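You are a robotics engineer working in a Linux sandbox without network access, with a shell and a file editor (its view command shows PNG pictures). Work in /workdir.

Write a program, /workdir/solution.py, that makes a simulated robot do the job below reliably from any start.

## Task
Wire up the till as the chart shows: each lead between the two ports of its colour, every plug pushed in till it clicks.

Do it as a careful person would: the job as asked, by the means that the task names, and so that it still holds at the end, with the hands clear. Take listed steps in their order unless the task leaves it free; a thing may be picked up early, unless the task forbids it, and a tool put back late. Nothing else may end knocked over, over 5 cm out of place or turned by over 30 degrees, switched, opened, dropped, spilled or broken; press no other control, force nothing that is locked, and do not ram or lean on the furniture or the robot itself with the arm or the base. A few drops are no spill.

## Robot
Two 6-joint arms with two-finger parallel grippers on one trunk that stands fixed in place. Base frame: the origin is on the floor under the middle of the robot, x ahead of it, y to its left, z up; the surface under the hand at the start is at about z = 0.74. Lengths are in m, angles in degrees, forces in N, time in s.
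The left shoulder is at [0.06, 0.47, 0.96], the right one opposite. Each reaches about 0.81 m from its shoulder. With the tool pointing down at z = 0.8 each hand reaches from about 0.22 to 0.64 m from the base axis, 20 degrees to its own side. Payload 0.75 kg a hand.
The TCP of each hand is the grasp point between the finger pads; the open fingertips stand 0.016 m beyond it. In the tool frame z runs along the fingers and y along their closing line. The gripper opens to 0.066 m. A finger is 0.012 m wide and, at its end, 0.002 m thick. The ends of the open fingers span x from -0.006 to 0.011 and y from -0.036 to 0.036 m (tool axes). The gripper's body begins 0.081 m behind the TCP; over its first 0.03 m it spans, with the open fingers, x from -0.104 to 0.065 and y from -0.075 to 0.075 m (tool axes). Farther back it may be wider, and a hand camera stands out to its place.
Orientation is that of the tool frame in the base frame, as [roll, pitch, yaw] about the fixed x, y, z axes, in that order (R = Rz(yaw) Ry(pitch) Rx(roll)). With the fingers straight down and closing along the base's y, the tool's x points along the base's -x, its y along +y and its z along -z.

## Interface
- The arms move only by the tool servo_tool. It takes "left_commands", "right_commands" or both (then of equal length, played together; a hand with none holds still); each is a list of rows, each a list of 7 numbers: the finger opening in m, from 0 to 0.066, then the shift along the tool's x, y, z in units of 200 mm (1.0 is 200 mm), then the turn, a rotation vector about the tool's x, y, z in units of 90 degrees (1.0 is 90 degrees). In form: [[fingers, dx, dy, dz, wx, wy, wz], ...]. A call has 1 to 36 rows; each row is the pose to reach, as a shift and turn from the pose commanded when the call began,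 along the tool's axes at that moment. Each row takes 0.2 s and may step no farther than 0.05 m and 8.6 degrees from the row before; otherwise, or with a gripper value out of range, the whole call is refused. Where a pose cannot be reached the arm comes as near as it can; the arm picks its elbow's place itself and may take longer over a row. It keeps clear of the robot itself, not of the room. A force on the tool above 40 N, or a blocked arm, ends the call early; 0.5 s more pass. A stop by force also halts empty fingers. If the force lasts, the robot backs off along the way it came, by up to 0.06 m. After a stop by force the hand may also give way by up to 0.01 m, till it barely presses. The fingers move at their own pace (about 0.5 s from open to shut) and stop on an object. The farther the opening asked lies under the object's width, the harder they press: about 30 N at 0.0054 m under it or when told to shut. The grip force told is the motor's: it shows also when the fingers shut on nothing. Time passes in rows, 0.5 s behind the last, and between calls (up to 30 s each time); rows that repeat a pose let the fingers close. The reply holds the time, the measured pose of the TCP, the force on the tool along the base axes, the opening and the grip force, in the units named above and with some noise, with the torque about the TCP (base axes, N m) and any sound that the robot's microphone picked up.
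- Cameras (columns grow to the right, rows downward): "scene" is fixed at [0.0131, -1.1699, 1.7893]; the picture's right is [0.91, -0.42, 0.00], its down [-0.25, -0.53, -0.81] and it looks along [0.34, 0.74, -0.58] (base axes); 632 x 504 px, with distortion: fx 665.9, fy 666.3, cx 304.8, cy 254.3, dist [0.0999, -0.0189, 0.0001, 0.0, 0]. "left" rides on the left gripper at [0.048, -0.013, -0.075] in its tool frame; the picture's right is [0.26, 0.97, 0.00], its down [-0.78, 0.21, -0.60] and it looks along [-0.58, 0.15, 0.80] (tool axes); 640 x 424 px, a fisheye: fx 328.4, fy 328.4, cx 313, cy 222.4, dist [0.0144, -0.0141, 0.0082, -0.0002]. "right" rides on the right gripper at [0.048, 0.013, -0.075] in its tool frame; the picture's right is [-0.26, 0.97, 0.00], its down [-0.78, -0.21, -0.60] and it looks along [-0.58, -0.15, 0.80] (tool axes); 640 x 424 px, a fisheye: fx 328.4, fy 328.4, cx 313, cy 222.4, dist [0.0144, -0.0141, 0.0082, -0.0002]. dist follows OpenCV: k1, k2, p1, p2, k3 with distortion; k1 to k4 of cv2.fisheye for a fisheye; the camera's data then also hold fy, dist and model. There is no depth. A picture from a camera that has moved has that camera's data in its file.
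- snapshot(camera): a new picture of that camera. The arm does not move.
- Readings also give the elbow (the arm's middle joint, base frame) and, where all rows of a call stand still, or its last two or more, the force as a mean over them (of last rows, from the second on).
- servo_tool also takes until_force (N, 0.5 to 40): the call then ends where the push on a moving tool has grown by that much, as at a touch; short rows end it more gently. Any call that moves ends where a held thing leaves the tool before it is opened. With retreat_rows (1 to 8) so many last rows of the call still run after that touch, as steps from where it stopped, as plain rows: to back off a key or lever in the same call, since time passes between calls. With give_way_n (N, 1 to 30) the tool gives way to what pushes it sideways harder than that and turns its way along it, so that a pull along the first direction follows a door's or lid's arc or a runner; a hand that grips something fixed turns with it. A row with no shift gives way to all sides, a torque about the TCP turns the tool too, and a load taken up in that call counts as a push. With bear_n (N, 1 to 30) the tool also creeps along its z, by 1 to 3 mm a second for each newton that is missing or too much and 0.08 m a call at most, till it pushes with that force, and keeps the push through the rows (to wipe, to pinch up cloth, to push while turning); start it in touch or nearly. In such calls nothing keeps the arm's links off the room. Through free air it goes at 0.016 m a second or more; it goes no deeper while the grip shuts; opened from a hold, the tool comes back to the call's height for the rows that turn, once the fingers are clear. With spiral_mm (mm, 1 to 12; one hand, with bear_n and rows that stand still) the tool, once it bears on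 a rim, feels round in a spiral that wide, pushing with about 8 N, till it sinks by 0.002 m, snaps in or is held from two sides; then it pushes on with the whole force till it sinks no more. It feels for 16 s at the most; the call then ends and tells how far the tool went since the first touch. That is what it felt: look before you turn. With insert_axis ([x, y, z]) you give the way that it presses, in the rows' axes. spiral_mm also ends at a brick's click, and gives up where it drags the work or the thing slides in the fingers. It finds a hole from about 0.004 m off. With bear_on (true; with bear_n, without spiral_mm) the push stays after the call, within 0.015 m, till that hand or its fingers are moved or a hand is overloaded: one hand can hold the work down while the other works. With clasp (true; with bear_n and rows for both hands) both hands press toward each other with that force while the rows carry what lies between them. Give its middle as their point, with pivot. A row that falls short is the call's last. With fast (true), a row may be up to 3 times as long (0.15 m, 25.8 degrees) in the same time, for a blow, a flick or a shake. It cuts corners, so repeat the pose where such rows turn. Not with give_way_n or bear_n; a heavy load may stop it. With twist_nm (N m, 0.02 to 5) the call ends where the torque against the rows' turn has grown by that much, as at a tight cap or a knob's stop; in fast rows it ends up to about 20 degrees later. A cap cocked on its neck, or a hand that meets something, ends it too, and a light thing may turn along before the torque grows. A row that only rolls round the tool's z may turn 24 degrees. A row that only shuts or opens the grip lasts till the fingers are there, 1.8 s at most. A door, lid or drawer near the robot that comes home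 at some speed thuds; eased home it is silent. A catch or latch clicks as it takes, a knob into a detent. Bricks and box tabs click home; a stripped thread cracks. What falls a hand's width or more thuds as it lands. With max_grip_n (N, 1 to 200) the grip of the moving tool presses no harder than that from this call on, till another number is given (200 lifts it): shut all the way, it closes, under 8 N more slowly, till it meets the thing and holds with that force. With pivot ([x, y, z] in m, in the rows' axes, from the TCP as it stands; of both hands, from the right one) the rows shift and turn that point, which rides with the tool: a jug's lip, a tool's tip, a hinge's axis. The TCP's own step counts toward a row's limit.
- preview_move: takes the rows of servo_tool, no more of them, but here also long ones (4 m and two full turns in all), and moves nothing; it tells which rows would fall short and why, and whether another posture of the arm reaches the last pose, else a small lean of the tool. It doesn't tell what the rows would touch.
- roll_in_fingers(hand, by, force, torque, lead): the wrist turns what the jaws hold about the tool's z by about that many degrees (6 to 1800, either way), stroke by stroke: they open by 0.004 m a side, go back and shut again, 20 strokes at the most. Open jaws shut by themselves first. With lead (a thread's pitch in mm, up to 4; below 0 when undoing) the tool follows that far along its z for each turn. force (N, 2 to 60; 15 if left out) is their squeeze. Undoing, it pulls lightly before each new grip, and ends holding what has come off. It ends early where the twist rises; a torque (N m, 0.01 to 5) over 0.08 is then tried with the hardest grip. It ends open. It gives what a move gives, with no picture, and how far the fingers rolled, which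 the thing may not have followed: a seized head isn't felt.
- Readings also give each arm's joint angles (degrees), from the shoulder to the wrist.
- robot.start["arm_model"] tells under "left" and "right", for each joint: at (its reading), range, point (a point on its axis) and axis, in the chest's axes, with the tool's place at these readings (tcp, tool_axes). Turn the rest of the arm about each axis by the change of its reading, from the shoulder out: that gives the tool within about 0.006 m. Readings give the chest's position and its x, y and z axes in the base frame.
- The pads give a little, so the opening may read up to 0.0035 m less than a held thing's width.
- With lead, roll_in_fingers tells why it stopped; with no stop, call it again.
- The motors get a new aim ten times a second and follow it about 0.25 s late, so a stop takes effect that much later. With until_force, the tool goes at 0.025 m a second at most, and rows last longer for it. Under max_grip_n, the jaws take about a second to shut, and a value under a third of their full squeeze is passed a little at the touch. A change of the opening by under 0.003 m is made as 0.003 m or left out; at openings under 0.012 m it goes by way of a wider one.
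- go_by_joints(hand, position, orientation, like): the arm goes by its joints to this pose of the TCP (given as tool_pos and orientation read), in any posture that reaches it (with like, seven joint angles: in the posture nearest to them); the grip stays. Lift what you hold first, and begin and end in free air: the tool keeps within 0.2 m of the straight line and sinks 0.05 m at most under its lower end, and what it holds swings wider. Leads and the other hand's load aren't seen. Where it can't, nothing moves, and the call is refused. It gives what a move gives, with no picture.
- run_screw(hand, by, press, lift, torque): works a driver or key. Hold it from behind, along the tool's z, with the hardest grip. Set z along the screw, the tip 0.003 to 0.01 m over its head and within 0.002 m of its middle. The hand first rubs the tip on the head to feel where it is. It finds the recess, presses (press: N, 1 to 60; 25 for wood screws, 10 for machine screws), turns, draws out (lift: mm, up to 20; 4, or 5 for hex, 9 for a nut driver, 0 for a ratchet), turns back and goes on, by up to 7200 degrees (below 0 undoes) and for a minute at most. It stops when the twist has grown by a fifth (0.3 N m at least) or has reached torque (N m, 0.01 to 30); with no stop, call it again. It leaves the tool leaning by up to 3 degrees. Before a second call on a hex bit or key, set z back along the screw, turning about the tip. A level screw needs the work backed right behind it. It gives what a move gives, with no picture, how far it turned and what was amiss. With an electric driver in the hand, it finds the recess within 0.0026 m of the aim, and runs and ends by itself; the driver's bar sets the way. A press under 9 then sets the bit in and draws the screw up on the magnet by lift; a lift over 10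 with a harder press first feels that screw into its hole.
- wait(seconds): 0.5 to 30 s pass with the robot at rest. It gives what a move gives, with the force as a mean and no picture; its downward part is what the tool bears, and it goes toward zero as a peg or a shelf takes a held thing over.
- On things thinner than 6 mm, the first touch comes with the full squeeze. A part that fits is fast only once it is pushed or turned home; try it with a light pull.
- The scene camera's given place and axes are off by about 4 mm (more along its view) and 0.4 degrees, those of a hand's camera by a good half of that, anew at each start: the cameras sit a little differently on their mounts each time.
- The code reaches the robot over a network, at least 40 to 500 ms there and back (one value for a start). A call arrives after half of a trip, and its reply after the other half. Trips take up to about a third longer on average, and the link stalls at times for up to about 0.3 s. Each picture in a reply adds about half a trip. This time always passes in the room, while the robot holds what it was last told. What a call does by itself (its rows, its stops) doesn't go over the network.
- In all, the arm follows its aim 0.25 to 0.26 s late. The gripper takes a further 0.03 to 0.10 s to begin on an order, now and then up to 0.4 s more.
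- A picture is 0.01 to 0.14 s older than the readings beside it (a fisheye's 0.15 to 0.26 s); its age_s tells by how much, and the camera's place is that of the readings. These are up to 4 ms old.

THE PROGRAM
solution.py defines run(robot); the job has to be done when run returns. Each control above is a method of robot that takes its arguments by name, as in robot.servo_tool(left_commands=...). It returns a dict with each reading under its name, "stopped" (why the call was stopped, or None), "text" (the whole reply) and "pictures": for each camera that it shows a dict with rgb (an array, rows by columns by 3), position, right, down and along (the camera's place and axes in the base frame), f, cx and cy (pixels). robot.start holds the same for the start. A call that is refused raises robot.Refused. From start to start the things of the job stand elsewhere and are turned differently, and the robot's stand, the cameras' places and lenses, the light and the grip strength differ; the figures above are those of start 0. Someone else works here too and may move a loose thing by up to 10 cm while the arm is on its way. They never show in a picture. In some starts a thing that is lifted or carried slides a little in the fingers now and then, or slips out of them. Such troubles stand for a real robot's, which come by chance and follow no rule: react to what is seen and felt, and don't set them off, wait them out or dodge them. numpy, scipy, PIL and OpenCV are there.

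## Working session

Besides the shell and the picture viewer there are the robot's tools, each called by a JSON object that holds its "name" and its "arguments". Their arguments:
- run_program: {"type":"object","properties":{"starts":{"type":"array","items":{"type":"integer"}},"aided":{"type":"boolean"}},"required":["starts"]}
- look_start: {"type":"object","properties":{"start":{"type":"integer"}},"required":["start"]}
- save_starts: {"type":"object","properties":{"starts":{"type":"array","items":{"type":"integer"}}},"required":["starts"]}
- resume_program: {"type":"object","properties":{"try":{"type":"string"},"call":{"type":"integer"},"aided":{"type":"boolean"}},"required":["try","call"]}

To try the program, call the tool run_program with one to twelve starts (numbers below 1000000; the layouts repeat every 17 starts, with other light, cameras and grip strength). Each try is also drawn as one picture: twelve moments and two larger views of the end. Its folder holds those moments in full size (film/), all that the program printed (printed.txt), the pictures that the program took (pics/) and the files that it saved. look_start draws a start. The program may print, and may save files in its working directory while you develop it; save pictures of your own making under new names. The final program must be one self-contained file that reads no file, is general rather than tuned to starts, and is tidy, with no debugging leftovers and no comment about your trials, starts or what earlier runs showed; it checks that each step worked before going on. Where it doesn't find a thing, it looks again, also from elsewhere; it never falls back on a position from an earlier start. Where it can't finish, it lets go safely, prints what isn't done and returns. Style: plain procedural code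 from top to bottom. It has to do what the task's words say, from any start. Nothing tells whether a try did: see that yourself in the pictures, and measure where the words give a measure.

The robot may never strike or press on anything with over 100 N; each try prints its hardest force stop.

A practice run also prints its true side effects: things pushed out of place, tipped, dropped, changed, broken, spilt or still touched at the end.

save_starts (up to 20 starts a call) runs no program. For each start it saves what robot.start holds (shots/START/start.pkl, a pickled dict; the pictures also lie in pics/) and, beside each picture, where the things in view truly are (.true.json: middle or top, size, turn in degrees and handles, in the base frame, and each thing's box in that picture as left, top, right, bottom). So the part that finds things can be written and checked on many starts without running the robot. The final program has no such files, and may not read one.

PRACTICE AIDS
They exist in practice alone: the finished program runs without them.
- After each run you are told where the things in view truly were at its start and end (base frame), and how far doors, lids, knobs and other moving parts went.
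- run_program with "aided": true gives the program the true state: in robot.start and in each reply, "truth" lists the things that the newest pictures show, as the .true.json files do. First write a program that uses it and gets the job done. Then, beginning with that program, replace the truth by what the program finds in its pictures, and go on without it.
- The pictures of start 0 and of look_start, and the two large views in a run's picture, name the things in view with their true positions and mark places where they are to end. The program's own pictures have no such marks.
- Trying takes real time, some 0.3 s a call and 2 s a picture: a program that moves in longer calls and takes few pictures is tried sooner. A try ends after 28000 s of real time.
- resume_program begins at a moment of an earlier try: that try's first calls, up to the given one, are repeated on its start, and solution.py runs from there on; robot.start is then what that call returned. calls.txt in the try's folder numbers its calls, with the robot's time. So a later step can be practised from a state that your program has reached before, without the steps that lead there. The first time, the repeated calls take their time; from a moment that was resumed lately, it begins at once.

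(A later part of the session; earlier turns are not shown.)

{"name": "resume_program", "arguments": {"try": "045_start13", "call": 440, "aided": true}}

```text
start 13: the program ran to its end; ended at 1136 s after 36 calls; force stops 0; side effects: till printer is still touched; till blue lead a is still touched; picture: runs/057_start13/film.png
truly, at the start (base frame, m): yellow lead middle [0.381, 0.166, 0.745]; yellow plug middle [0.427, 0.032, 0.747], turned -150.0 degrees; yellow plug middle [0.478, 0.049, 0.746], turned -147.0 degrees; red lead middle [0.385, 0.061, 0.743]; red plug middle [0.328, -0.08, 0.746], turned 163.0 degrees; red plug middle [0.384, -0.076, 0.746], turned 167.0 degrees; blue lead middle [0.397, -0.316, 0.743]; blue plug middle [0.312, -0.2, 0.746], turned 20.0 degrees; blue plug middle [0.356, -0.177, 0.746], turned 26.0 degrees; green lead middle [0.358, -0.351, 0.744]; green plug middle [0.428, -0.22, 0.747], turned -27.0 degrees; green plug middle [0.456, -0.253, 0.747], turned -41.0 degrees; till computer middle [0.631, -0.183, 0.868], turned -89.0 degrees; receipt printer middle [0.635, 0.039, 0.807], turned -89.0 degrees
truly, at the end (base frame, m): yellow lead middle [0.44, 0.062, 0.766]; yellow plug middle [0.537, 0.087, 0.785], turned -91.0 degrees; yellow plug middle [0.5, 0.191, 0.785], turned -90.0 degrees; red lead middle [0.448, -0.043, 0.767]; red plug middle [0.515, -0.184, 0.785], turned -92.0 degrees; red plug middle [0.538, 0.036, 0.785], turned -86.0 degrees; blue lead middle [0.408, -0.123, 0.758]; blue plug middle [0.533, -0.013, 0.783], turned -90.0 degrees; blue plug middle [0.514, -0.117, 0.785], turned -85.0 degrees; green lead middle [0.385, -0.274, 0.758]; green plug middle [0.516, -0.254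, 0.784], turned -94.0 degrees; green plug middle [0.509, -0.386, 0.784], turned -105.0 degrees; receipt printer middle [0.644, 0.039, 0.807], turned -88.0 degrees; till computer middle [0.631, -0.183, 0.868], turned -89.0 degrees; cash drawer middle [0.661, 0.269, 0.785], turned -93.0 degrees
VARIANT run='045_start13',call=440,hand='right'
[7]    PRESS printer blue right 2.1(-0) 4.5(-1) 6.0(-1) 8.3(-1) 10.7(-2) 13.3(-1) 15.8(-1) [15.8 -1.  -1.3] [ -9. -18.  -1.] 7 => False
          TRUE depth 4.5 y 1.0 z 0.783 plug yaw -1.0 tilt 95 dev [0.641, 0.039] 0.0
[8]    choose_hold -> [608.7  90.8 877.3] [-140.    0. -160.]
   step_aim left [610.4  90.2 880.9] [-138.8   -0.2 -159.9] [10.19 -2.06 27.34]
[29]    PRESS printer blue right 17.2(-2) 18.8(-1) 20.0(-0) 21.4(0) 23.6(0) 23.7(-1) 24.1(-2) 24.2(-2) 24.1(-3) 24.0(-3) 23.9(-3) 24.1(-3) 24.2(-3) 24.2(-3) 24.6(-3) 25.2(-3) 26.5(-2) 27.6(-2) [27.6 -3.7 -2. ] [15.  4.  3.] 38 => False
          TRUE depth 1.8 y 1.9 z 0.783 plug yaw 0.0 tilt 95 dev [0.644, 0.039] 2.0
TRUE depth 1.8 y 1.9 z 0.783 plug yaw 0.0 tilt 94 dev [0.644, 0.039] 2.0
```

{"name": "resume_program", "arguments": {"try": "045_start16", "call": 442, "aided": true}}

```text
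start 16: the program ran to its end; ended at 1187 s after 28 calls; force stops 0; side effects: till blue lead a is still touched; picture: runs/058_start16/film.png
truly, at the start (base frame, m): yellow lead middle [0.497, 0.332, 0.743]; yellow plug middle [0.452, 0.193, 0.746], turned 171.0 degrees; yellow plug middle [0.499, 0.185, 0.746], turned 171.0 degrees; red lead middle [0.375, 0.198, 0.743]; red plug middle [0.309, 0.068, 0.746], turned 163.0 degrees; red plug middle [0.355, 0.054, 0.746], turned 163.0 degrees; blue lead middle [0.286, -0.168, 0.743]; blue plug middle [0.32, -0.027, 0.746], turned -23.0 degrees; blue plug middle [0.364, -0.046, 0.746], turned -23.0 degrees; green lead middle [0.457, -0.207, 0.743]; green plug middle [0.425, -0.066, 0.746], turned 3.0 degrees; green plug middle [0.473, -0.063, 0.746], turned 3.0 degrees; till computer middle [0.61, -0.089, 0.868], turned -92.0 degrees; receipt printer middle [0.632, 0.141, 0.807], turned -87.0 degrees; cash drawer middle [0.653, 0.378, 0.785], turned -86.0 degrees; counter scale middle [0.618, -0.345, 0.788], turned -91.0 degrees
truly, at the end (base frame, m): yellow lead middle [0.483, 0.297, 0.754]; yellow plug middle [0.529, 0.178, 0.785], turned -78.0 degrees; yellow plug middle [0.504, 0.261, 0.786], turned -79.0 degrees; red lead middle [0.405, 0.183, 0.751]; red plug middle [0.536, 0.13, 0.785], turned -82.0 degrees; red plug middle [0.355, 0.053, 0.746], turned 157.0 degrees; blue lead middle [0.381, 0.046, 0.758]; blue plug middle [0.54, 0.08, 0.784], turned -84.0 degrees; blue plug middle [0.495, -0.016, 0.784], turned -90.0 degrees; green lead middle [0.37, -0.234, 0.759]; green plug middle [0.502, -0.287, 0.784], turned -94.0 degrees; green plug middle [0.491, -0.157, 0.784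], turned -87.0 degrees; receipt printer middle [0.64, 0.146, 0.807], turned -81.0 degrees; till computer middle [0.61, -0.089, 0.868], turned -92.0 degrees; cash drawer middle [0.646, 0.368, 0.785], turned -82.0 degrees; counter scale middle [0.618, -0.345, 0.788], turned -91.0 degrees
VARIANT call=442
[8]    PRESS printer blue left 4.9(-1) 7.6(-0) 10.0(-0) 11.8(-0) 13.5(-0) 14.6(-0) 15.8(-1) 17.5(-0) [17.5 -1.6 -0.5] [-10.  19.  -2.] 7 => False
          TRUE depth 5.6 y 0.7 z 0.785 plug yaw 6.0 tilt 90 dev [0.632, 0.143] 8.0
[9]    choose_hold -> False
[25]    PRESS printer blue left 18.4(-2) 19.4(-2) 20.9(-2) 22.5(-1) 24.1(-2) 25.4(-2) 26.5(-2) 27.8(-1) 29.4(-1) 30.6(-1) 32.2(-2) 33.8(-1) 35.9(-1) 37.3(-1) 38.7(-1) 39.8(-1) [39.8 -0.8 -1.3] [-5. 12. -1.] 11 => False
          TRUE depth 5.4 y 0.5 z 0.784 plug yaw 6.0 tilt 94 dev [0.64, 0.146] 9.0
TRUE depth 5.4 y 0.5 z 0.784 plug yaw 6.0 tilt 94 dev [0.64, 0.146] 9.0
```

```bash
cd /workdir; ls; wc -l src/*.py; cat dev/build.sh; cat src/a_head.py
```

```text
__pycache__
dev
out
pics
runs
shots
solution.py
src
src_bak_033
src_bak_044
src_bak_045
start0
  231 src/a_head.py
  355 src/b_vision.py
  123 src/c_motion.py
  231 src/d_world.py
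  181 src/e_plan.py
  390 src/f_act.py
   82 src/g_main.py
 1593 total
#!/bin/bash
# dev/build.sh experiment
cd /workdir; cat src/[a-h]_*.py dev/rec.py dev/trace.py dev/x.py dev/$1.py > solution.py; python -m py_compile solution.py && wc -l solution.py
"""Wire up the till: each of the four leads goes between the two ports of its colour."""
import itertools

import cv2
import numpy as np
from scipy import ndimage
from scipy.optimize import least_squares
from scipy.spatial.distance import cdist
from scipy.spatial.transform import Rotation

HANDS = ("left", "right")
COLOURS = ("yellow", "red", "blue", "green")
TABLE_Z = 0.74
PORT_Z = 0.7853
RAD = np.pi / 180

# A plug's frame lies in the middle of its body: x toward the tip, y across its wide side.
BODY = {"yellow": (0.015, 0.0085, 0.0065), "red": (0.015, 0.0065, 0.0065),
        "blue": (0.015, 0.0085, 0.0065), "green": (0.015, 0.0105, 0.0065)}
TIP = {"yellow": 0.013, "red": 0.010, "blue": 0.009, "green": 0.009}
ROUNDING = 0.0023
BOOT = (0.010, 0.0046, 0.003)  # length, radius at the body, radius at the cord
BY_BOOT = -0.022  # where along a plug the fingers take it by its boot
CORD_END = np.array([-0.035, 0, 0])  # where the cord begins to bend behind a plug

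# A port's frame lies in the middle of its coloured plate: x into the device, z up.
PLATE = (0.01485, 0.01085, 0.0036)  # half width, half height, corner radius
HOLE = {"yellow": (0.0073, 0.0054, 0.0002), "red": (0.0038, 0.0039, 0.0037),
        "blue": (0.0073, 0.0037, 0.0002), "green": (0.0084, 0.0038, 0.0002)}

# The devices from left to right, as on the chart. Ports: how far left of the middle of the face they lie.
# Boxes: from and to behind the face, half width, top. Push: how many newtons the device takes without sliding.
DEVICES = {"cash drawer": {"ports": {"yellow": -0.085}, "push": 16, "boxes": [(0, 0.285, 0.125, 0.83)]},
           "printer": {"ports": {"yellow": 0.05, "red": 0.0, "blue": -0.05}, "push": 8.5,
                       "boxes": [(0, 0.18, 0.08, 0.825), (0.032, 0.15, 0.066, 0.865)]},
           "till": {"ports": {"blue": 0.07, "red": 0.0, "green": -0.07}, "push": 16,
                    "boxes": [(0, 0.2, 0.12, 0.822), (0.115, 0.2, 0.12, 1.0)]},
           "scale": {"ports": {"green": 0.055}, "push": 12, "boxes": [(0, 0.2, 0.105, 0.836)]}}
DECK = (0.174, 0.838)  # front edge and top of the deck that carries the arms

WOOD = np.array([130.0, 104.0, 72.0])
HUE = {"yellow": (41, 66, 0.55), "red": (-18, 13, 0.42),  # from, to, least saturation
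       "blue": (205, 240, 0.42), "green": (110, 165, 0.36)}
TINT = {"yellow": (0, 1, -1.2), "red": (1, -1.15, 0), "blue": (-0.5, -0.5, 1), "green": (-1, 1, 0)}

# By how much each joint reads beyond its aim after turning up, and after turning down.
LAG = np.array([[-0.14, -0.55, -0.42, -0.04, -0.05, -0.1], [0.14, 1.55, 0.4, 0.04, 0.22, 0.1]]) * RAD
STIFFNESS = np.array([170, 200, 370, 75, 160, 20])  # N m per radian
JOINT_RANGE = np.array([[-170, -100, 28, -110, 10, -168], [170, 67, 170, 110, 122, 168]])

PAD = np.array([0.003, 0.0, 0.012])  # the spot between the fingertips that holds a plug, in the tool's frame
FINGER_EDGE = np.array([[-0.031, 0.0076, -0.06], [0, 0, 0.016]])  # the far edge of a shut finger, as the camera sees it
MARGIN = 5  # pixels beside a finger's edge that are not trusted
# Points on the outside of the gripper's rail, far block, camera and wrist, in the tool's frame.
GRIPPER = np.array([*itertools.product((-0.024, 0, 0.022), np.linspace(-0.075, 0.075, 11), (-0.08, -0.1)),
                    *itertools.product((-0.104, -0.08, -0.055), (-0.023, 0, 0.023), (-0.098, -0.138)),
                    *itertools.product((0.04, 0.065), (-0.025, 0, 0.025), (-0.068, -0.09)),
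                    *itertools.product((-0.03, 0.03), (-0.03, 0.03), (-0.13, -0.17, -0.21))])
# The same for a finger, its y counted from its pad, beginning with the four corners of its tip.
FINGER = np.array([(x, y, 0.016 - t) for t in (0, 0.008, 0.016, 0.024, 0.033, 0.042, 0.052, 0.063, 0.075)
                   for y in (0, min(0.002 + 0.42 * t, 0.028))
                   for x in np.linspace(-min(0.002 + 0.42 * t, 0.029), min(0.008 + 0.35 * t, 0.029), 5 if y and t else 2)])
WIGGLE = np.tile([2.2, 5.5, -2.2, -5.5], 8) * RAD  # rolling the hand to and fro, row by row
WIDE_WIGGLE = np.tile([4.5, 9, 1.8, -4.5, -9, -1.8], 5) * RAD
DETOURS = ((0, 0), (0, 0.025), (0.4, 0.025), (0, 0.06), (0.6, 0.06), (1, 0.11), (1, 0.17))  # share inward, metres up
SIDE = {"left": 1, "right": -1}
ORDER = ("yellow", "green", "red", "blue")

# Where the left hand looks from (x, y, z, heading, tilt); the right hand's posts are their mirror images.
POSTS = [(0.28, 0.03, 0.96, 0, -10), (0.31, 0.02, 0.88, -10, 20), (0.33, -0.02, 0.93, 60, 0),
         (0.33, 0.28, 0.93, -60, 0), (0.31, 0.28, 0.88, 10, 20), (0.28, 0.25, 0.96, 0, -10),
         (0.3, 0.15, 0.9, 0, 25), (0.3, 0.36, 0.92, 20, 10), (0.26, 0.15, 0.93, 30, -20), (0.33, 0.14, 0.9, -30, 0)]
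# Where the tip is aimed across a port, try after try.
AIM_OFFSETS = [(0, 0), (0, 0), (0, 0.0012), (0, -0.0012), (0.0012, 0), (-0.0012, 0), (0, 0.0022), (0, -0.0022)]

ARM = {}
FACES = {}  # each device's face, as a frame like that of a port
PORTS = [{"device": name, "colour": colour, "offset": offset, "wired": False, "lost": False, "tries": 0}
         for name, device in DEVICES.items() for colour, offset in device["ports"].items()]
LOOSE = {colour: [] for colour in COLOURS}  # the plugs on the table, the latest seen first
CELL = 0.002
GRID = np.stack(np.meshgrid(np.arange(0.1, 0.7, CELL), np.arange(-0.6, 0.6, CELL), TABLE_Z + 0.002, indexing="ij"), -1)[:, :, 0]
CORDS = np.zeros(GRID.shape[:2], int)  # for each cell of the table: 0, or the number of the colour lying there
SNAGS = {colour: [] for colour in COLOURS}  # where a cord runs in under a device, and how much of it is free
MISSES = []  # grips that have failed, with the pose of the plug
RESTS = []  # where plugs have been laid down
HEARD = []


# ---------------------------------------------------------------- geometry

def rot_x(a):
    c, s = np.cos(a), np.sin(a)
    return np.array([[1, 0, 0], [0, c, -s], [0, s, c]])


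def rot_y(a):
    c, s = np.cos(a), np.sin(a)
    return np.array([[c, 0, s], [0, 1, 0], [-s, 0, c]])


def rot_z(a):
    c, s = np.cos(a), np.sin(a)
    return np.array([[c, -s, 0], [s, c, 0], [0, 0, 1]])


def frame(place=(0, 0, 0), turn=np.eye(3)):
    pose = np.eye(4)
    pose[:3, :3], pose[:3, 3] = turn, place
    return pose


def twist_frame(twist):
    return frame(twist[:3], cv2.Rodrigues(np.array(twist[3:], float))[0])


def frame_twist(pose):
    return np.r_[pose[:3, 3], Rotation.from_matrix(pose[:3, :3]).as_rotvec()]


def inverse(pose):
    return frame(-pose[:3, 3] @ pose[:3, :3], pose[:3, :3].T)


def shifted(pose, shift):
    """The pose moved along the base axes."""
    return frame(pose[:3, 3] + shift, pose[:3, :3])


def apply(pose, points):
    return points @ pose[:3, :3].T + pose[:3, 3]


def heading(pose):
    return np.arctan2(pose[1, 0], pose[0, 0])


def gap(a, b):
    return np.linalg.norm(a[:3, 3] - b[:3, 3])


def unit(v):
    return v / (np.linalg.norm(v, axis=-1, keepdims=True) + 1e-12)


# ---------------------------------------------------------------- the arms' kinematics

def read_pose(reply, hand):
    turn = Rotation.from_euler("xyz", reply[hand + "_orientation"], degrees=True)
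    return frame(reply[hand + "_tool_pos"], turn.as_matrix())


def camera_pose(picture):
    u, _, v = np.linalg.svd(np.array([picture["right"], picture["down"], picture["along"]]).T)
    return frame(picture["position"], u @ v)


def set_up_arm(start, hand):
    model = start["arm_model"][hand]
    shoulder, elbow, wrist = np.array(model["point"])[[1, 3, 5]]
    upper = elbow - shoulder
    arm = ARM[hand] = {
        "sign": np.sign(model["axis"][0][2]),
        "shoulder": shoulder + start["chest position"],
        "upper": np.linalg.norm(upper),
        "fore": np.linalg.norm(wrist - elbow),
        "tool": np.linalg.norm(model["tcp"] - wrist),
        "crank": np.arctan2(np.hypot(*upper[:2]), upper[2]) - model["at"][1] * RAD,
        "errors": np.zeros(17),
        "gain": wood_gain(start["pictures"][hand]["rgb"]),
        "opening": 0.066,
        "width": 0.066,
        "load": None,
        "aim": read_pose(start, hand),
        "way": np.ones(6)}
    arm["mount"] = inverse(arm["aim"]) @ camera_pose(start["pictures"][hand])
    arm["joints"] = joints_for(hand, arm["aim"])


def pose_for(hand, q):
    arm = ARM[hand]
    s, turn = arm["sign"], rot_z(arm["sign"] * q[0])
    place = arm["shoulder"] + (turn @ rot_y(q[1] + arm["crank"]))[:, 2] * arm["upper"]
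    turn = turn @ rot_y(q[1] + q[2])
    place = place + turn[:, 2] * arm["fore"]
    turn = turn @ rot_z(s * q[3]) @ rot_y(q[4]) @ rot_z(s * q[5])
    return frame(place + turn[:, 2] * arm["tool"], turn)


def joints_for(hand, pose):
    """Joint angles with the elbow up; beyond its reach the arm is stretched toward the pose."""
    arm = ARM[hand]
    s, a, b = arm["sign"], arm["upper"], arm["fore"]
    wrist = pose[:3, 3] - pose[:3, 2] * arm["tool"] - arm["shoulder"]
    waist = np.arctan2(wrist[1], wrist[0])
    bend = np.arccos(np.clip((wrist @ wrist - a * a - b * b) / (2 * a * b), -1, 1))
    lean = np.arctan2(np.hypot(*wrist[:2]), wrist[2]) - np.arctan2(b * np.sin(bend), a + b * np.cos(bend))
    m = (rot_z(waist) @ rot_y(lean + bend)).T @ pose[:3, :3]
    return np.array([s * waist, lean - arm["crank"], bend + arm["crank"], s * np.arctan2(m[1, 2], m[0, 2]),
                     np.arccos(np.clip(m[2, 2], -1, 1)), s * np.arctan2(m[2, 1], -m[2, 0])])


def base_error(hand, errors):
    shoulder = frame(ARM[hand]["shoulder"])
    return shoulder @ twist_frame(np.r_[errors[12:], 0]) @ inverse(shoulder)


def true_tool(hand, q=None, errors=None):
    """Where the tool really is at these readings. The errors: 6 joint offsets, 6 of the camera's mount, 5 of the base."""
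    q = ARM[hand]["joints"] if q is None else q
    errors = ARM[hand]["errors"] if errors is None else errors
    return base_error(hand, errors) @ pose_for(hand, q + errors[:6])


def true_camera(hand, q, errors=None):
    errors = ARM[hand]["errors"] if errors is None else errors
    return true_tool(hand, q, errors) @ ARM[hand]["mount"] @ twist_frame(errors[6:12])


def jacobian(hand, point):
    """How a point in the tool's frame moves with each joint."""
    q = ARM[hand]["joints"]
    return np.array([apply(true_tool(hand, q + d), point) - apply(true_tool(hand), point) for d in np.eye(6) * 1e-5]).T / 1e-5


def readings_for(hand, pose):
    """What the joints read when the tool really is at this pose."""
    errors = ARM[hand]["errors"]
    return joints_for(hand, inverse(base_error(hand, errors)) @ pose) - errors[:6]
```

```bash
cd /workdir; cat src/b_vision.py
```

```text
# ---------------------------------------------------------------- pictures

def wood_gain(rgb):
    """Gains for red, green and blue that give the table top its usual colour."""
    hue, sat, value = cv2.split(cv2.cvtColor(np.float32(rgb) / 255, cv2.COLOR_RGB2HSV))
    wood = np.float32(rgb[(hue > 22) & (hue < 44) & (sat > 0.18) & (sat < 0.62) & (value > 0.25) & (value < 0.95)])
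    return WOOD / WOOD[1] / np.median(wood / wood[:, 1:2], axis=0) if len(wood) > 2000 else np.ones(3)


def fisheye(lens, angle):
    k, a2 = lens["dist"], angle * angle
    return 1 + a2 * (k[0] + a2 * (k[1] + a2 * (k[2] + a2 * k[3])))


def to_rays(lens, pixels):
    flat = (pixels - [lens["cx"], lens["cy"]]) / [lens["f"], lens["fy"]]
    angle = radius = np.linalg.norm(flat, axis=-1, keepdims=True)
    for _ in range(4):
        angle = radius / fisheye(lens, angle)
    return np.concatenate([unit(flat) * np.sin(angle), np.cos(angle)], axis=-1)


def to_pixels(lens, points):
    angle = np.arccos(np.clip(unit(points)[..., 2:], -1, 1))
    return unit(points[..., :2]) * angle * fisheye(lens, angle) * [lens["f"], lens["fy"]] + [lens["cx"], lens["cy"]]


def sample(image, pixels, outside=0.0):
    return ndimage.map_coordinates(np.float32(image), [pixels[..., 1], pixels[..., 0]], order=1, cval=outside)


def outline(image, mask, colour):
    """Points on the rim of a colour's patches, to a fraction of a pixel, with their outward directions."""
    rows, cols = np.nonzero(mask & ~ndimage.binary_erosion(mask, border_value=1))
    down, right = np.gradient(cv2.GaussianBlur(np.float32(mask), (0, 0), 1.2))
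    out = -np.c_[right[rows, cols], down[rows, cols]]
    keep = np.linalg.norm(out, axis=1) > 0.08
    points, out = np.c_[cols, rows][keep].astype(float), unit(out[keep])
    tint = cv2.GaussianBlur(image @ np.float32(TINT[colour]), (0, 0), 0.6)
    steps = np.linspace(-3, 3, 13)
    for _ in range(2):
        across = sample(tint, points[:, None] + steps[:, None] * out[:, None])
        low = across[:, -3:].mean(axis=1)
        rise = np.maximum(across[:, :3].mean(axis=1) - low, 1e-3)
        share = np.clip((across - low[:, None]) / rise[:, None], -0.1, 1.1)
        move = 0.5 * (share.sum(axis=1) - share[:, 0] / 2 - share[:, -1] / 2) - 3
        points = points + np.clip(move, -2, 2)[:, None] * out
    keep = (rise > 10) & (abs(move) < 0.7) & (points > 4).all(axis=1) & (points < np.array(mask.shape[::-1]) - 5).all(axis=1)
    return points[keep], out[keep]


def make_view(hand, picture):
    arm = ARM[hand]
    lens = {key: picture[key] for key in ("f", "fy", "cx", "cy", "dist")}
    image = np.float32(picture["rgb"] * arm["gain"])
    hue, sat, value = cv2.split(cv2.cvtColor(cv2.GaussianBlur(image, (0, 0), 0.7) / 255, cv2.COLOR_RGB2HSV))
    view = {"hand": hand, "lens": lens, "mask": {}, "edges": {}, "sat": sat, "value": value,
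            "wood": (hue > 20) & (hue < 46) & (sat > 0.28) & (value > 0.12),
            "joints": joints_for(hand, camera_pose(picture) @ inverse(arm["mount"]))}
    for colour, (first, last, least) in HUE.items():
        strength = sat * value * (((hue - first) % 360 < last - first) & (sat > least))
        mask = strength > np.maximum(0.07, 0.4 * cv2.dilate(strength, np.ones((11, 11))))
        points, out = outline(image, mask, colour)
        rays = to_rays(lens, points)
        view["mask"][colour] = mask
        view["edges"][colour] = rays, unit(to_rays(lens, points + out) - rays)
    coloured = np.any(list(view["mask"].values()), axis=0)
    view["covered"] = {colour: ndimage.binary_dilation(coloured & ~mask, iterations=2) & ~mask for colour, mask in view["mask"].items()}
    view["camera"] = true_camera(hand, view["joints"])
    return view


# ---------------------------------------------------------------- fitting plugs and ports to outlines

def box_distance(points, half, rounding):
    over = abs(points) - np.array(half) + rounding
    return np.linalg.norm(np.maximum(over, 0), axis=-1) + np.minimum(over.max(axis=-1), 0) - rounding


def plug_distance(colour, points):
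    behind = -points[..., 0] - BODY[colour][0]
    cone = np.hypot(points[..., 1], points[..., 2]) - BOOT[1] + (BOOT[1] - BOOT[2]) * behind / BOOT[0]
    boot = np.maximum(cone, np.maximum(behind - BOOT[0], -behind - 0.002))
    return np.minimum(box_distance(points, BODY[colour], ROUNDING), boot)


def slope(distance, points):
    return unit(np.stack([distance(points + d) - distance(points - d) for d in np.eye(points.shape[1]) * 2e-4], axis=1))


def plug_rim(colour, eye, rays):
    """For each ray: by how much it misses the plug, where it comes nearest, and the outward direction there."""
    depth, span = -rays @ eye, 0.03
    for count in (21, 7, 7):
        trials = depth[:, None] + np.linspace(-span, span, count)
        miss = plug_distance(colour, eye + trials[..., None] * rays[:, None])
        depth, span = trials[np.arange(len(rays)), miss.argmin(axis=1)], 2 * span / (count - 1)
    points = eye + depth[:, None] * rays
    out = slope(lambda p: plug_distance(colour, p), points)
    out = unit(out - rays * np.sum(out * rays, axis=1, keepdims=True))
    on_plug = points[:, 0] > 0.002 - BODY[colour][0] - BOOT[0]
    return np.where(on_plug, miss.min(axis=1) + 0.0008 * depth, 1.0), points, out


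def plate_distance(colour, points):
    return np.maximum(box_distance(points, PLATE[:2], PLATE[2]), -box_distance(points, HOLE[colour][:2], HOLE[colour][2]))


def plate_rim(colour, eye, rays):
    depth = -eye[0] / np.maximum(rays[:, 0], 1e-3)
    points = eye + depth[:, None] * rays
    flat = np.c_[np.zeros(len(rays)), slope(lambda p: plate_distance(colour, p), points[:, 1:])]
    out = unit(np.cross(np.cross([1, 0, 0], flat), rays))
    lean = np.sum(out * flat, axis=1)
    return plate_distance(colour, points[:, 1:]) * abs(lean) - 0.0009 * depth, points, out * np.sign(lean)[:, None]


def fit(view, colour, rim, guess, spread, gates=(6, 4, 3, 2, 1.5, 1.5), start=None):
    """Moves a pose till its shape lies on the colour's outline. The spread tells how far (m) and by how
    many degrees it may be off the guess, along its own axes. Gives the pose and the length of rim matched (m)."""
    rays, outs = view["edges"][colour]
    pose = guess if start is None else start
    toward = apply(inverse(view["camera"]), pose[:3, 3])
    near = (np.linalg.norm(np.cross(rays, toward), axis=1) < 0.036) & (rays @ toward > 0)
    rays, outs = rays[near], outs[near]
    pixel = np.linalg.norm(toward) / view["lens"]["f"]
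    firmness = 1 / (np.array(spread) * [1, 1, 1, RAD, RAD, RAD]) ** 2
    if len(rays) < 12:
        return pose, 0.0
    for gate in gates:
        camera = inverse(pose) @ view["camera"]
        miss, points, out = rim(colour, camera[:3, 3], rays @ camera[:3, :3].T)
        agrees = np.sum(out * (outs @ camera[:3, :3].T), axis=1) > 0.7
        weight = agrees * np.clip(1 - (miss / pixel / gate) ** 2, 0, 1) ** 2
        rows = np.c_[out, np.cross(points, out)]
        weighted = rows.T * weight / (0.8 * pixel) ** 2
        off = frame_twist(inverse(guess) @ pose)
        pose = pose @ twist_frame(np.linalg.solve(weighted @ rows + np.diag(firmness), weighted @ miss - firmness * off))
    return pose, np.sum(weight > 0.2) * pixel


def plug_points(colour):
    """Points whose hulls make up a plug's body and its boot."""
    corners = np.array(np.meshgrid([-1, 1], [-1, 1], [-1, 1])).reshape(3, -1).T
    body = (corners[:, None] * (np.array(BODY[colour]) - 0.002 * (1 - np.eye(3)))).reshape(-1, 3)
    ring = np.array([[0, np.cos(a), np.sin(a)] for a in np.arange(8) * np.pi / 4])
    back = np.array([-BODY[colour][0], 0, 0])
    return body, np.vstack([back + ring * BOOT[1], back - [BOOT[0], 0, 0] + ring * BOOT[2]])


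def lying_plug(colour, x, y, yaw, on_side):
    return frame([x, y, TABLE_Z + BODY[colour][1 if on_side else 2]], rot_z(yaw) @ rot_x(on_side * np.pi / 2))


def draw_hull(shape, pixels):
    canvas = np.zeros(shape, np.uint8)
    cv2.fillConvexPoly(canvas, cv2.convexHull(np.int32(np.round(pixels * 8))), 1, shift=3)
    return canvas


def match_plug(view, colour, spot, free):
    """The likeliest poses of a plug lying near a spot on the table, by matching its silhouette to the free mask."""
    eye, step = view["camera"][:3, 3], 0.001
    along = unit(spot - eye)
    right = unit(np.cross(along, view["camera"][:3, 1]))
    axes = np.array([right, np.cross(along, right)])
    grid = (np.stack(np.meshgrid(np.arange(101), np.arange(101)), axis=-1) - 50) * step
    patch = sample(np.maximum(free, 0.4 * view["covered"][colour]), to_pixels(view["lens"], apply(inverse(view["camera"]), spot + grid @ axes)))
    found = []
    for on_side in (False, True)[:1 + (colour != "red")]:
        for yaw in np.arange(0, 360, 12) * RAD:
            pose = lying_plug(colour, *spot[:2], yaw, on_side)
            ways = [apply(pose, part) - eye for part in plug_points(colour)]
            body, boot = [draw_hull((71, 71), (w * ((spot - eye) @ along / (w @ along))[:, None]) @ axes.T / step + 35) for w in ways]
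            whole = body | boot
            pattern = np.float32(whole) + 1.5 * (whole - body) - 0.8 * (cv2.dilate(whole, np.ones((7, 7))) - whole)
            _, score, _, best = cv2.minMaxLoc(cv2.matchTemplate(patch, np.float32(pattern), cv2.TM_CCORR))
            way = spot + (np.array(best) - 15) * step @ axes - eye
            place = eye + way * (spot[2] - eye[2]) / way[2]
            found.append((score / pattern.clip(0).sum(), on_side, lying_plug(colour, *place[:2], yaw, on_side)))
    return sorted(found, key=lambda f: -f[0])


def plug_look(view, colour, pose):
    """How well a plug at this pose explains the picture: the share of its body and of its boot in its colour,
    and its silhouette. What another lead covers is left out of the count, up to a part."""
    mask, covered = view["mask"][colour], view["covered"][colour]
    local = inverse(view["camera"]) @ pose
    body, boot = [draw_hull(mask.shape, to_pixels(view["lens"], apply(local, part))) > 0 for part in plug_points(colour)]
    shares = [mask[part].sum() / max((part & ~covered).sum(), 0.6 * part.sum(), 1) for part in (body, boot & ~body)]
    return shares[0], shares[1] if (boot & ~body).any() else 1.0, body | boot


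def find_plugs(view, colour, rough=False):
    """The plugs of a colour that lie on the table, each as a dict with its pose. Rough: the camera's pose is still in doubt."""
    bridged = cv2.morphologyEx(np.uint8(view["mask"][colour]), cv2.MORPH_CLOSE, cv2.getStructuringElement(cv2.MORPH_ELLIPSE, (21, 21)))
    free = view["mask"][colour] | (bridged > 0) & view["covered"][colour]
    eye, turn = view["camera"][:3, 3], view["camera"][:3, :3]
    thickness = cv2.distanceTransform(np.uint8(free), cv2.DIST_L2, 5)
    rows, cols = np.nonzero((thickness > 2.5) & (thickness >= cv2.dilate(thickness, np.ones((7, 7)))))
    rays = to_rays(view["lens"], np.c_[cols, rows].astype(float)) @ turn.T
    depth = (TABLE_Z + 0.0065 - eye[2]) / np.minimum(rays[:, 2], -1e-3)
    spots, radius = eye + rays * depth[:, None], thickness[rows, cols] * depth / view["lens"]["f"]
    likely = (radius > 0.0042) & (radius < 0.017) & (depth < 0.5) & (rays[:, 2] < -0.3) & (spots[:, 0] < 0.72)
    spread = (0.02, 0.02, 0.02, 4, 4, 20) if rough else (0.01, 0.01, 0.002, 4, 3, 20)
    plugs, tried = [], []
    for i in sorted(np.nonzero(likely)[0], key=lambda i: -radius[i]):
        if not free[rows[i], cols[i]] or any(np.linalg.norm(spots[i] - t) < 0.012 for t in tried):
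            continue
        tried.append(spots[i])
        matches, fits = match_plug(view, colour, spots[i], free), []
        for score, on_side, guess in matches:
            if score < max(0.5, matches[0][0] - 0.12) or len(fits) == 4:
                break
            if any(on_side == f["on_side"] and guess[:3, 0] @ f["pose"][:3, 0] > 0.8 for f in fits):
                continue
            order = [0, 2, 1, 3, 5, 4] if on_side else range(6)
            pose, rim = fit(view, colour, plug_rim, guess, np.array(spread)[order])
            body, boot, shape = plug_look(view, colour, pose)
            shown = 1 - min(0.35, (view["covered"][colour] & shape).sum() / max(shape.sum(), 1))
            off = abs(pose[2, 3] - guess[2, 3]) / spread[2]
            fits.append({"colour": colour, "pose": pose, "on_side": on_side, "rim": rim, "filled": body, "shown": shown, "shape": shape,
                         "merit": rim / 0.11 + body + 0.5 * boot - 0.02 * off ** 2 - 0.04 * on_side})
        best = max(fits, key=lambda f: f["merit"], default=None)
        if best and min(best["rim"] / 0.045, best["filled"] / 0.7, free[best["shape"]].mean() / 0.6) > best["shown"]:
            shape = best.pop("shape")
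            free &= ~shape
            around = ndimage.binary_dilation(shape, iterations=6) & ~ndimage.binary_dilation(shape, iterations=2)
            if (view["wood"] | view["covered"][colour])[around].mean() > 0.35:
                plugs.append(best)
    return plugs


def find_ports(view, colour, rough=False):
    """The poses of the empty ports of a colour that are wholly in sight."""
    eye, turn = view["camera"][:3, 3], view["camera"][:3, :3]
    labels, _ = ndimage.label(view["mask"][colour])
    ports = []
    for label, box in enumerate(ndimage.find_objects(labels), 1):
        patch = labels[box] == label
        if not 80 < patch.sum() < 12000:
            continue
        pixels = np.argwhere(patch)[:, ::-1] + [box[1].start, box[0].start]
        hull = cv2.convexHull(np.int32(pixels))
        area = cv2.contourArea(hull) + cv2.arcLength(hull, True) / 2
        ray = turn @ to_rays(view["lens"], pixels.mean(axis=0))
        if not 0.5 < patch.sum() / area < 0.99 or ray[0] < 0.2:
            continue
        fits = []
        for yaw in (0, -25 * RAD, 25 * RAD):
            facing = max(ray @ rot_z(yaw)[:, 0], 0.1)
            place = eye + ray * view["lens"]["f"] * np.sqrt(4 * PLATE[0] * PLATE[1] * facing / area)
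            if abs(place[2] - PORT_Z) > 0.06 or not 0.3 < place[0] < 0.75:
                continue
            if not rough:
                place = eye + ray * (PORT_Z - eye[2]) / ray[2] if ray[2] < -0.25 else place
            spread = (0.03, 0.03, 0.03, 4, 4, 15) if rough else (0.02, 0.02, 0.002, 0.3, 0.3, 15)
            pose, rim = fit(view, colour, plate_rim, frame(place, rot_z(yaw)), spread, (8, 5, 3, 2, 1.5, 1.5))
            whole = (cv2.arcLength(hull, True) + 2 * np.sqrt(np.pi * max(area - patch.sum(), 0))) * gap(pose, view["camera"]) / view["lens"]["f"]
            fits.append((rim / whole, pose))
        share, pose = max(fits, key=lambda f: f[0], default=(0, None))
        if share > 0.55 and abs(pose[2, 3] - PORT_Z) < (0.04 if rough else 0.008) and plate_look(view, colour, pose):
            ports.append(pose)
    return ports


def plate_look(view, colour, pose):
    """Whether the picture shows this colour all over the plate, but neither in its hole nor around it."""
    grid = np.array(np.meshgrid(np.linspace(-0.018, 0.018, 25), np.linspace(-0.014, 0.014, 21))).reshape(2, -1).T
    seen = sample(view["mask"][colour], to_pixels(view["lens"], apply(inverse(view["camera"]) @ pose, np.c_[np.zeros(len(grid)), grid])))
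    distance, hole = plate_distance(colour, grid), box_distance(grid, HOLE[colour][:2], HOLE[colour][2]) < -0.0015
    return seen[distance < -0.0015].mean() > 0.88 and seen[hole].mean() < 0.5 and seen[(distance > 0.0015) & ~hole].mean() < 0.25


# ---------------------------------------------------------------- calibration

def group_sightings(views, rough):
    """Gathers what the views show into landmarks: (height, [(view, place in its camera's frame), ...])."""
    marks = []
    for view in views:
        view["camera"] = true_camera(view["hand"], view["joints"])
        for colour in COLOURS:
            sights = [("port", PORT_Z, pose) for pose in find_ports(view, colour, rough)]
            sights += [("plug", TABLE_Z + BODY[colour][1 if p["on_side"] else 2], p["pose"])
                       for p in find_plugs(view, colour, rough) if p["filled"] > 0.88 and p["rim"] > 0.07]
            for kind, height, pose in sights:
                sight = (view, apply(inverse(view["camera"]), pose[:3, 3]))
                marks.append({"kind": (kind, colour), "height": height, "sights": [sight]})
    return marks


def mark_place(mark):
    return np.median([apply(true_camera(view["hand"], view["joints"]), local) for view, local in mark["sights"]], axis=0)


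def merge_marks(marks, reach):
    """Joins sightings of one kind from different views, the nearest first."""
    marks = [dict(mark, place=mark_place(mark)) for mark in marks]
    while True:
        pairs = [(np.linalg.norm(a["place"] - b["place"]) / reach[a["kind"][0]], i, j)
                 for i, a in enumerate(marks) for j, b in enumerate(marks[:i])
                 if a["kind"] == b["kind"] and not any(u is v for u, _ in a["sights"] for v, _ in b["sights"])]
        if not pairs or min(pairs)[0] > 1:
            return marks
        _, i, j = min(pairs)
        other = marks.pop(i)
        marks[j]["sights"] = marks[j]["sights"] + other["sights"]
        marks[j]["place"] = mark_place(marks[j])


def adjust(views, marks):
    """Finds the arms' errors that make all sightings of each landmark agree."""
    spread = np.r_[np.array([1, 0.7, 0.7, 3, 2, 3]) * RAD, [0.0012] * 3, [0.2 * RAD] * 3, [0.003] * 3, [0.4 * RAD] * 2]
    sights = [(k, next(i for i, v in enumerate(views) if v is view), local)
              for k, mark in enumerate(marks) for view, local in mark["sights"]]
    which, where, local = (np.array(column) for column in zip(*sights))
    heights = np.array([mark["height"] for mark in marks])
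    sure = np.array([0.0005 if mark["kind"][0] == "port" else 0.001 for mark in marks])
    ranges = np.linalg.norm(local, axis=1, keepdims=True)
    ways = local / ranges

    def misfit(x):
        errors = dict(zip(HANDS, x.reshape(2, -1) * spread))
        cameras = np.array([true_camera(v["hand"], v["joints"], errors[v["hand"]]) for v in views])[where]
        places = np.einsum("nij,nj->ni", cameras[:, :3, :3], local) + cameras[:, :3, 3]
        along = np.einsum("nij,nj->ni", cameras[:, :3, :3], ways)
        outer = along[:, :, None] * along[:, None, :]
        root = (np.eye(3) - outer) / (0.0003 + 0.0015 * ranges[..., None]) + outer / (0.15 * ranges[..., None] ** 2)
        info, pull = np.zeros((len(marks), 3, 3)), np.zeros((len(marks), 3))
        info[:, 2, 2], pull[:, 2] = 1 / sure ** 2, heights / sure ** 2
        np.add.at(info, which, root @ root)
        np.add.at(pull, which, np.einsum("nij,nj->ni", root @ root, places))
        best = np.linalg.solve(info, pull[..., None])[..., 0]
        return np.r_[np.einsum("nij,nj->ni", root, places - best[which]).ravel(), (best[:, 2] - heights) / sure, x]

    x = np.concatenate([ARM[hand]["errors"] / spread for hand in HANDS])
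    for loss in ("soft_l1", "cauchy"):
        x = least_squares(misfit, x, loss=loss, f_scale=2.0, max_nfev=25).x
    for hand, errors in zip(HANDS, x.reshape(2, -1) * spread):
        ARM[hand]["errors"] = errors


def calibrate(views):
    """Works out the arms' errors from the plugs and ports in the views. Gives the landmarks."""
    sightings = group_sightings(views, True)
    adjust(views, sightings)
    adjust(views, merge_marks(sightings, {"port": 0.05, "plug": 0.015}))
    adjust(views, merge_marks(sightings, {"port": 0.03, "plug": 0.012}))
    marks = merge_marks(group_sightings(views, False), {"port": 0.02, "plug": 0.008})
    adjust(views, marks)
    for view in views:
        view["camera"] = true_camera(view["hand"], view["joints"])
    return marks
```

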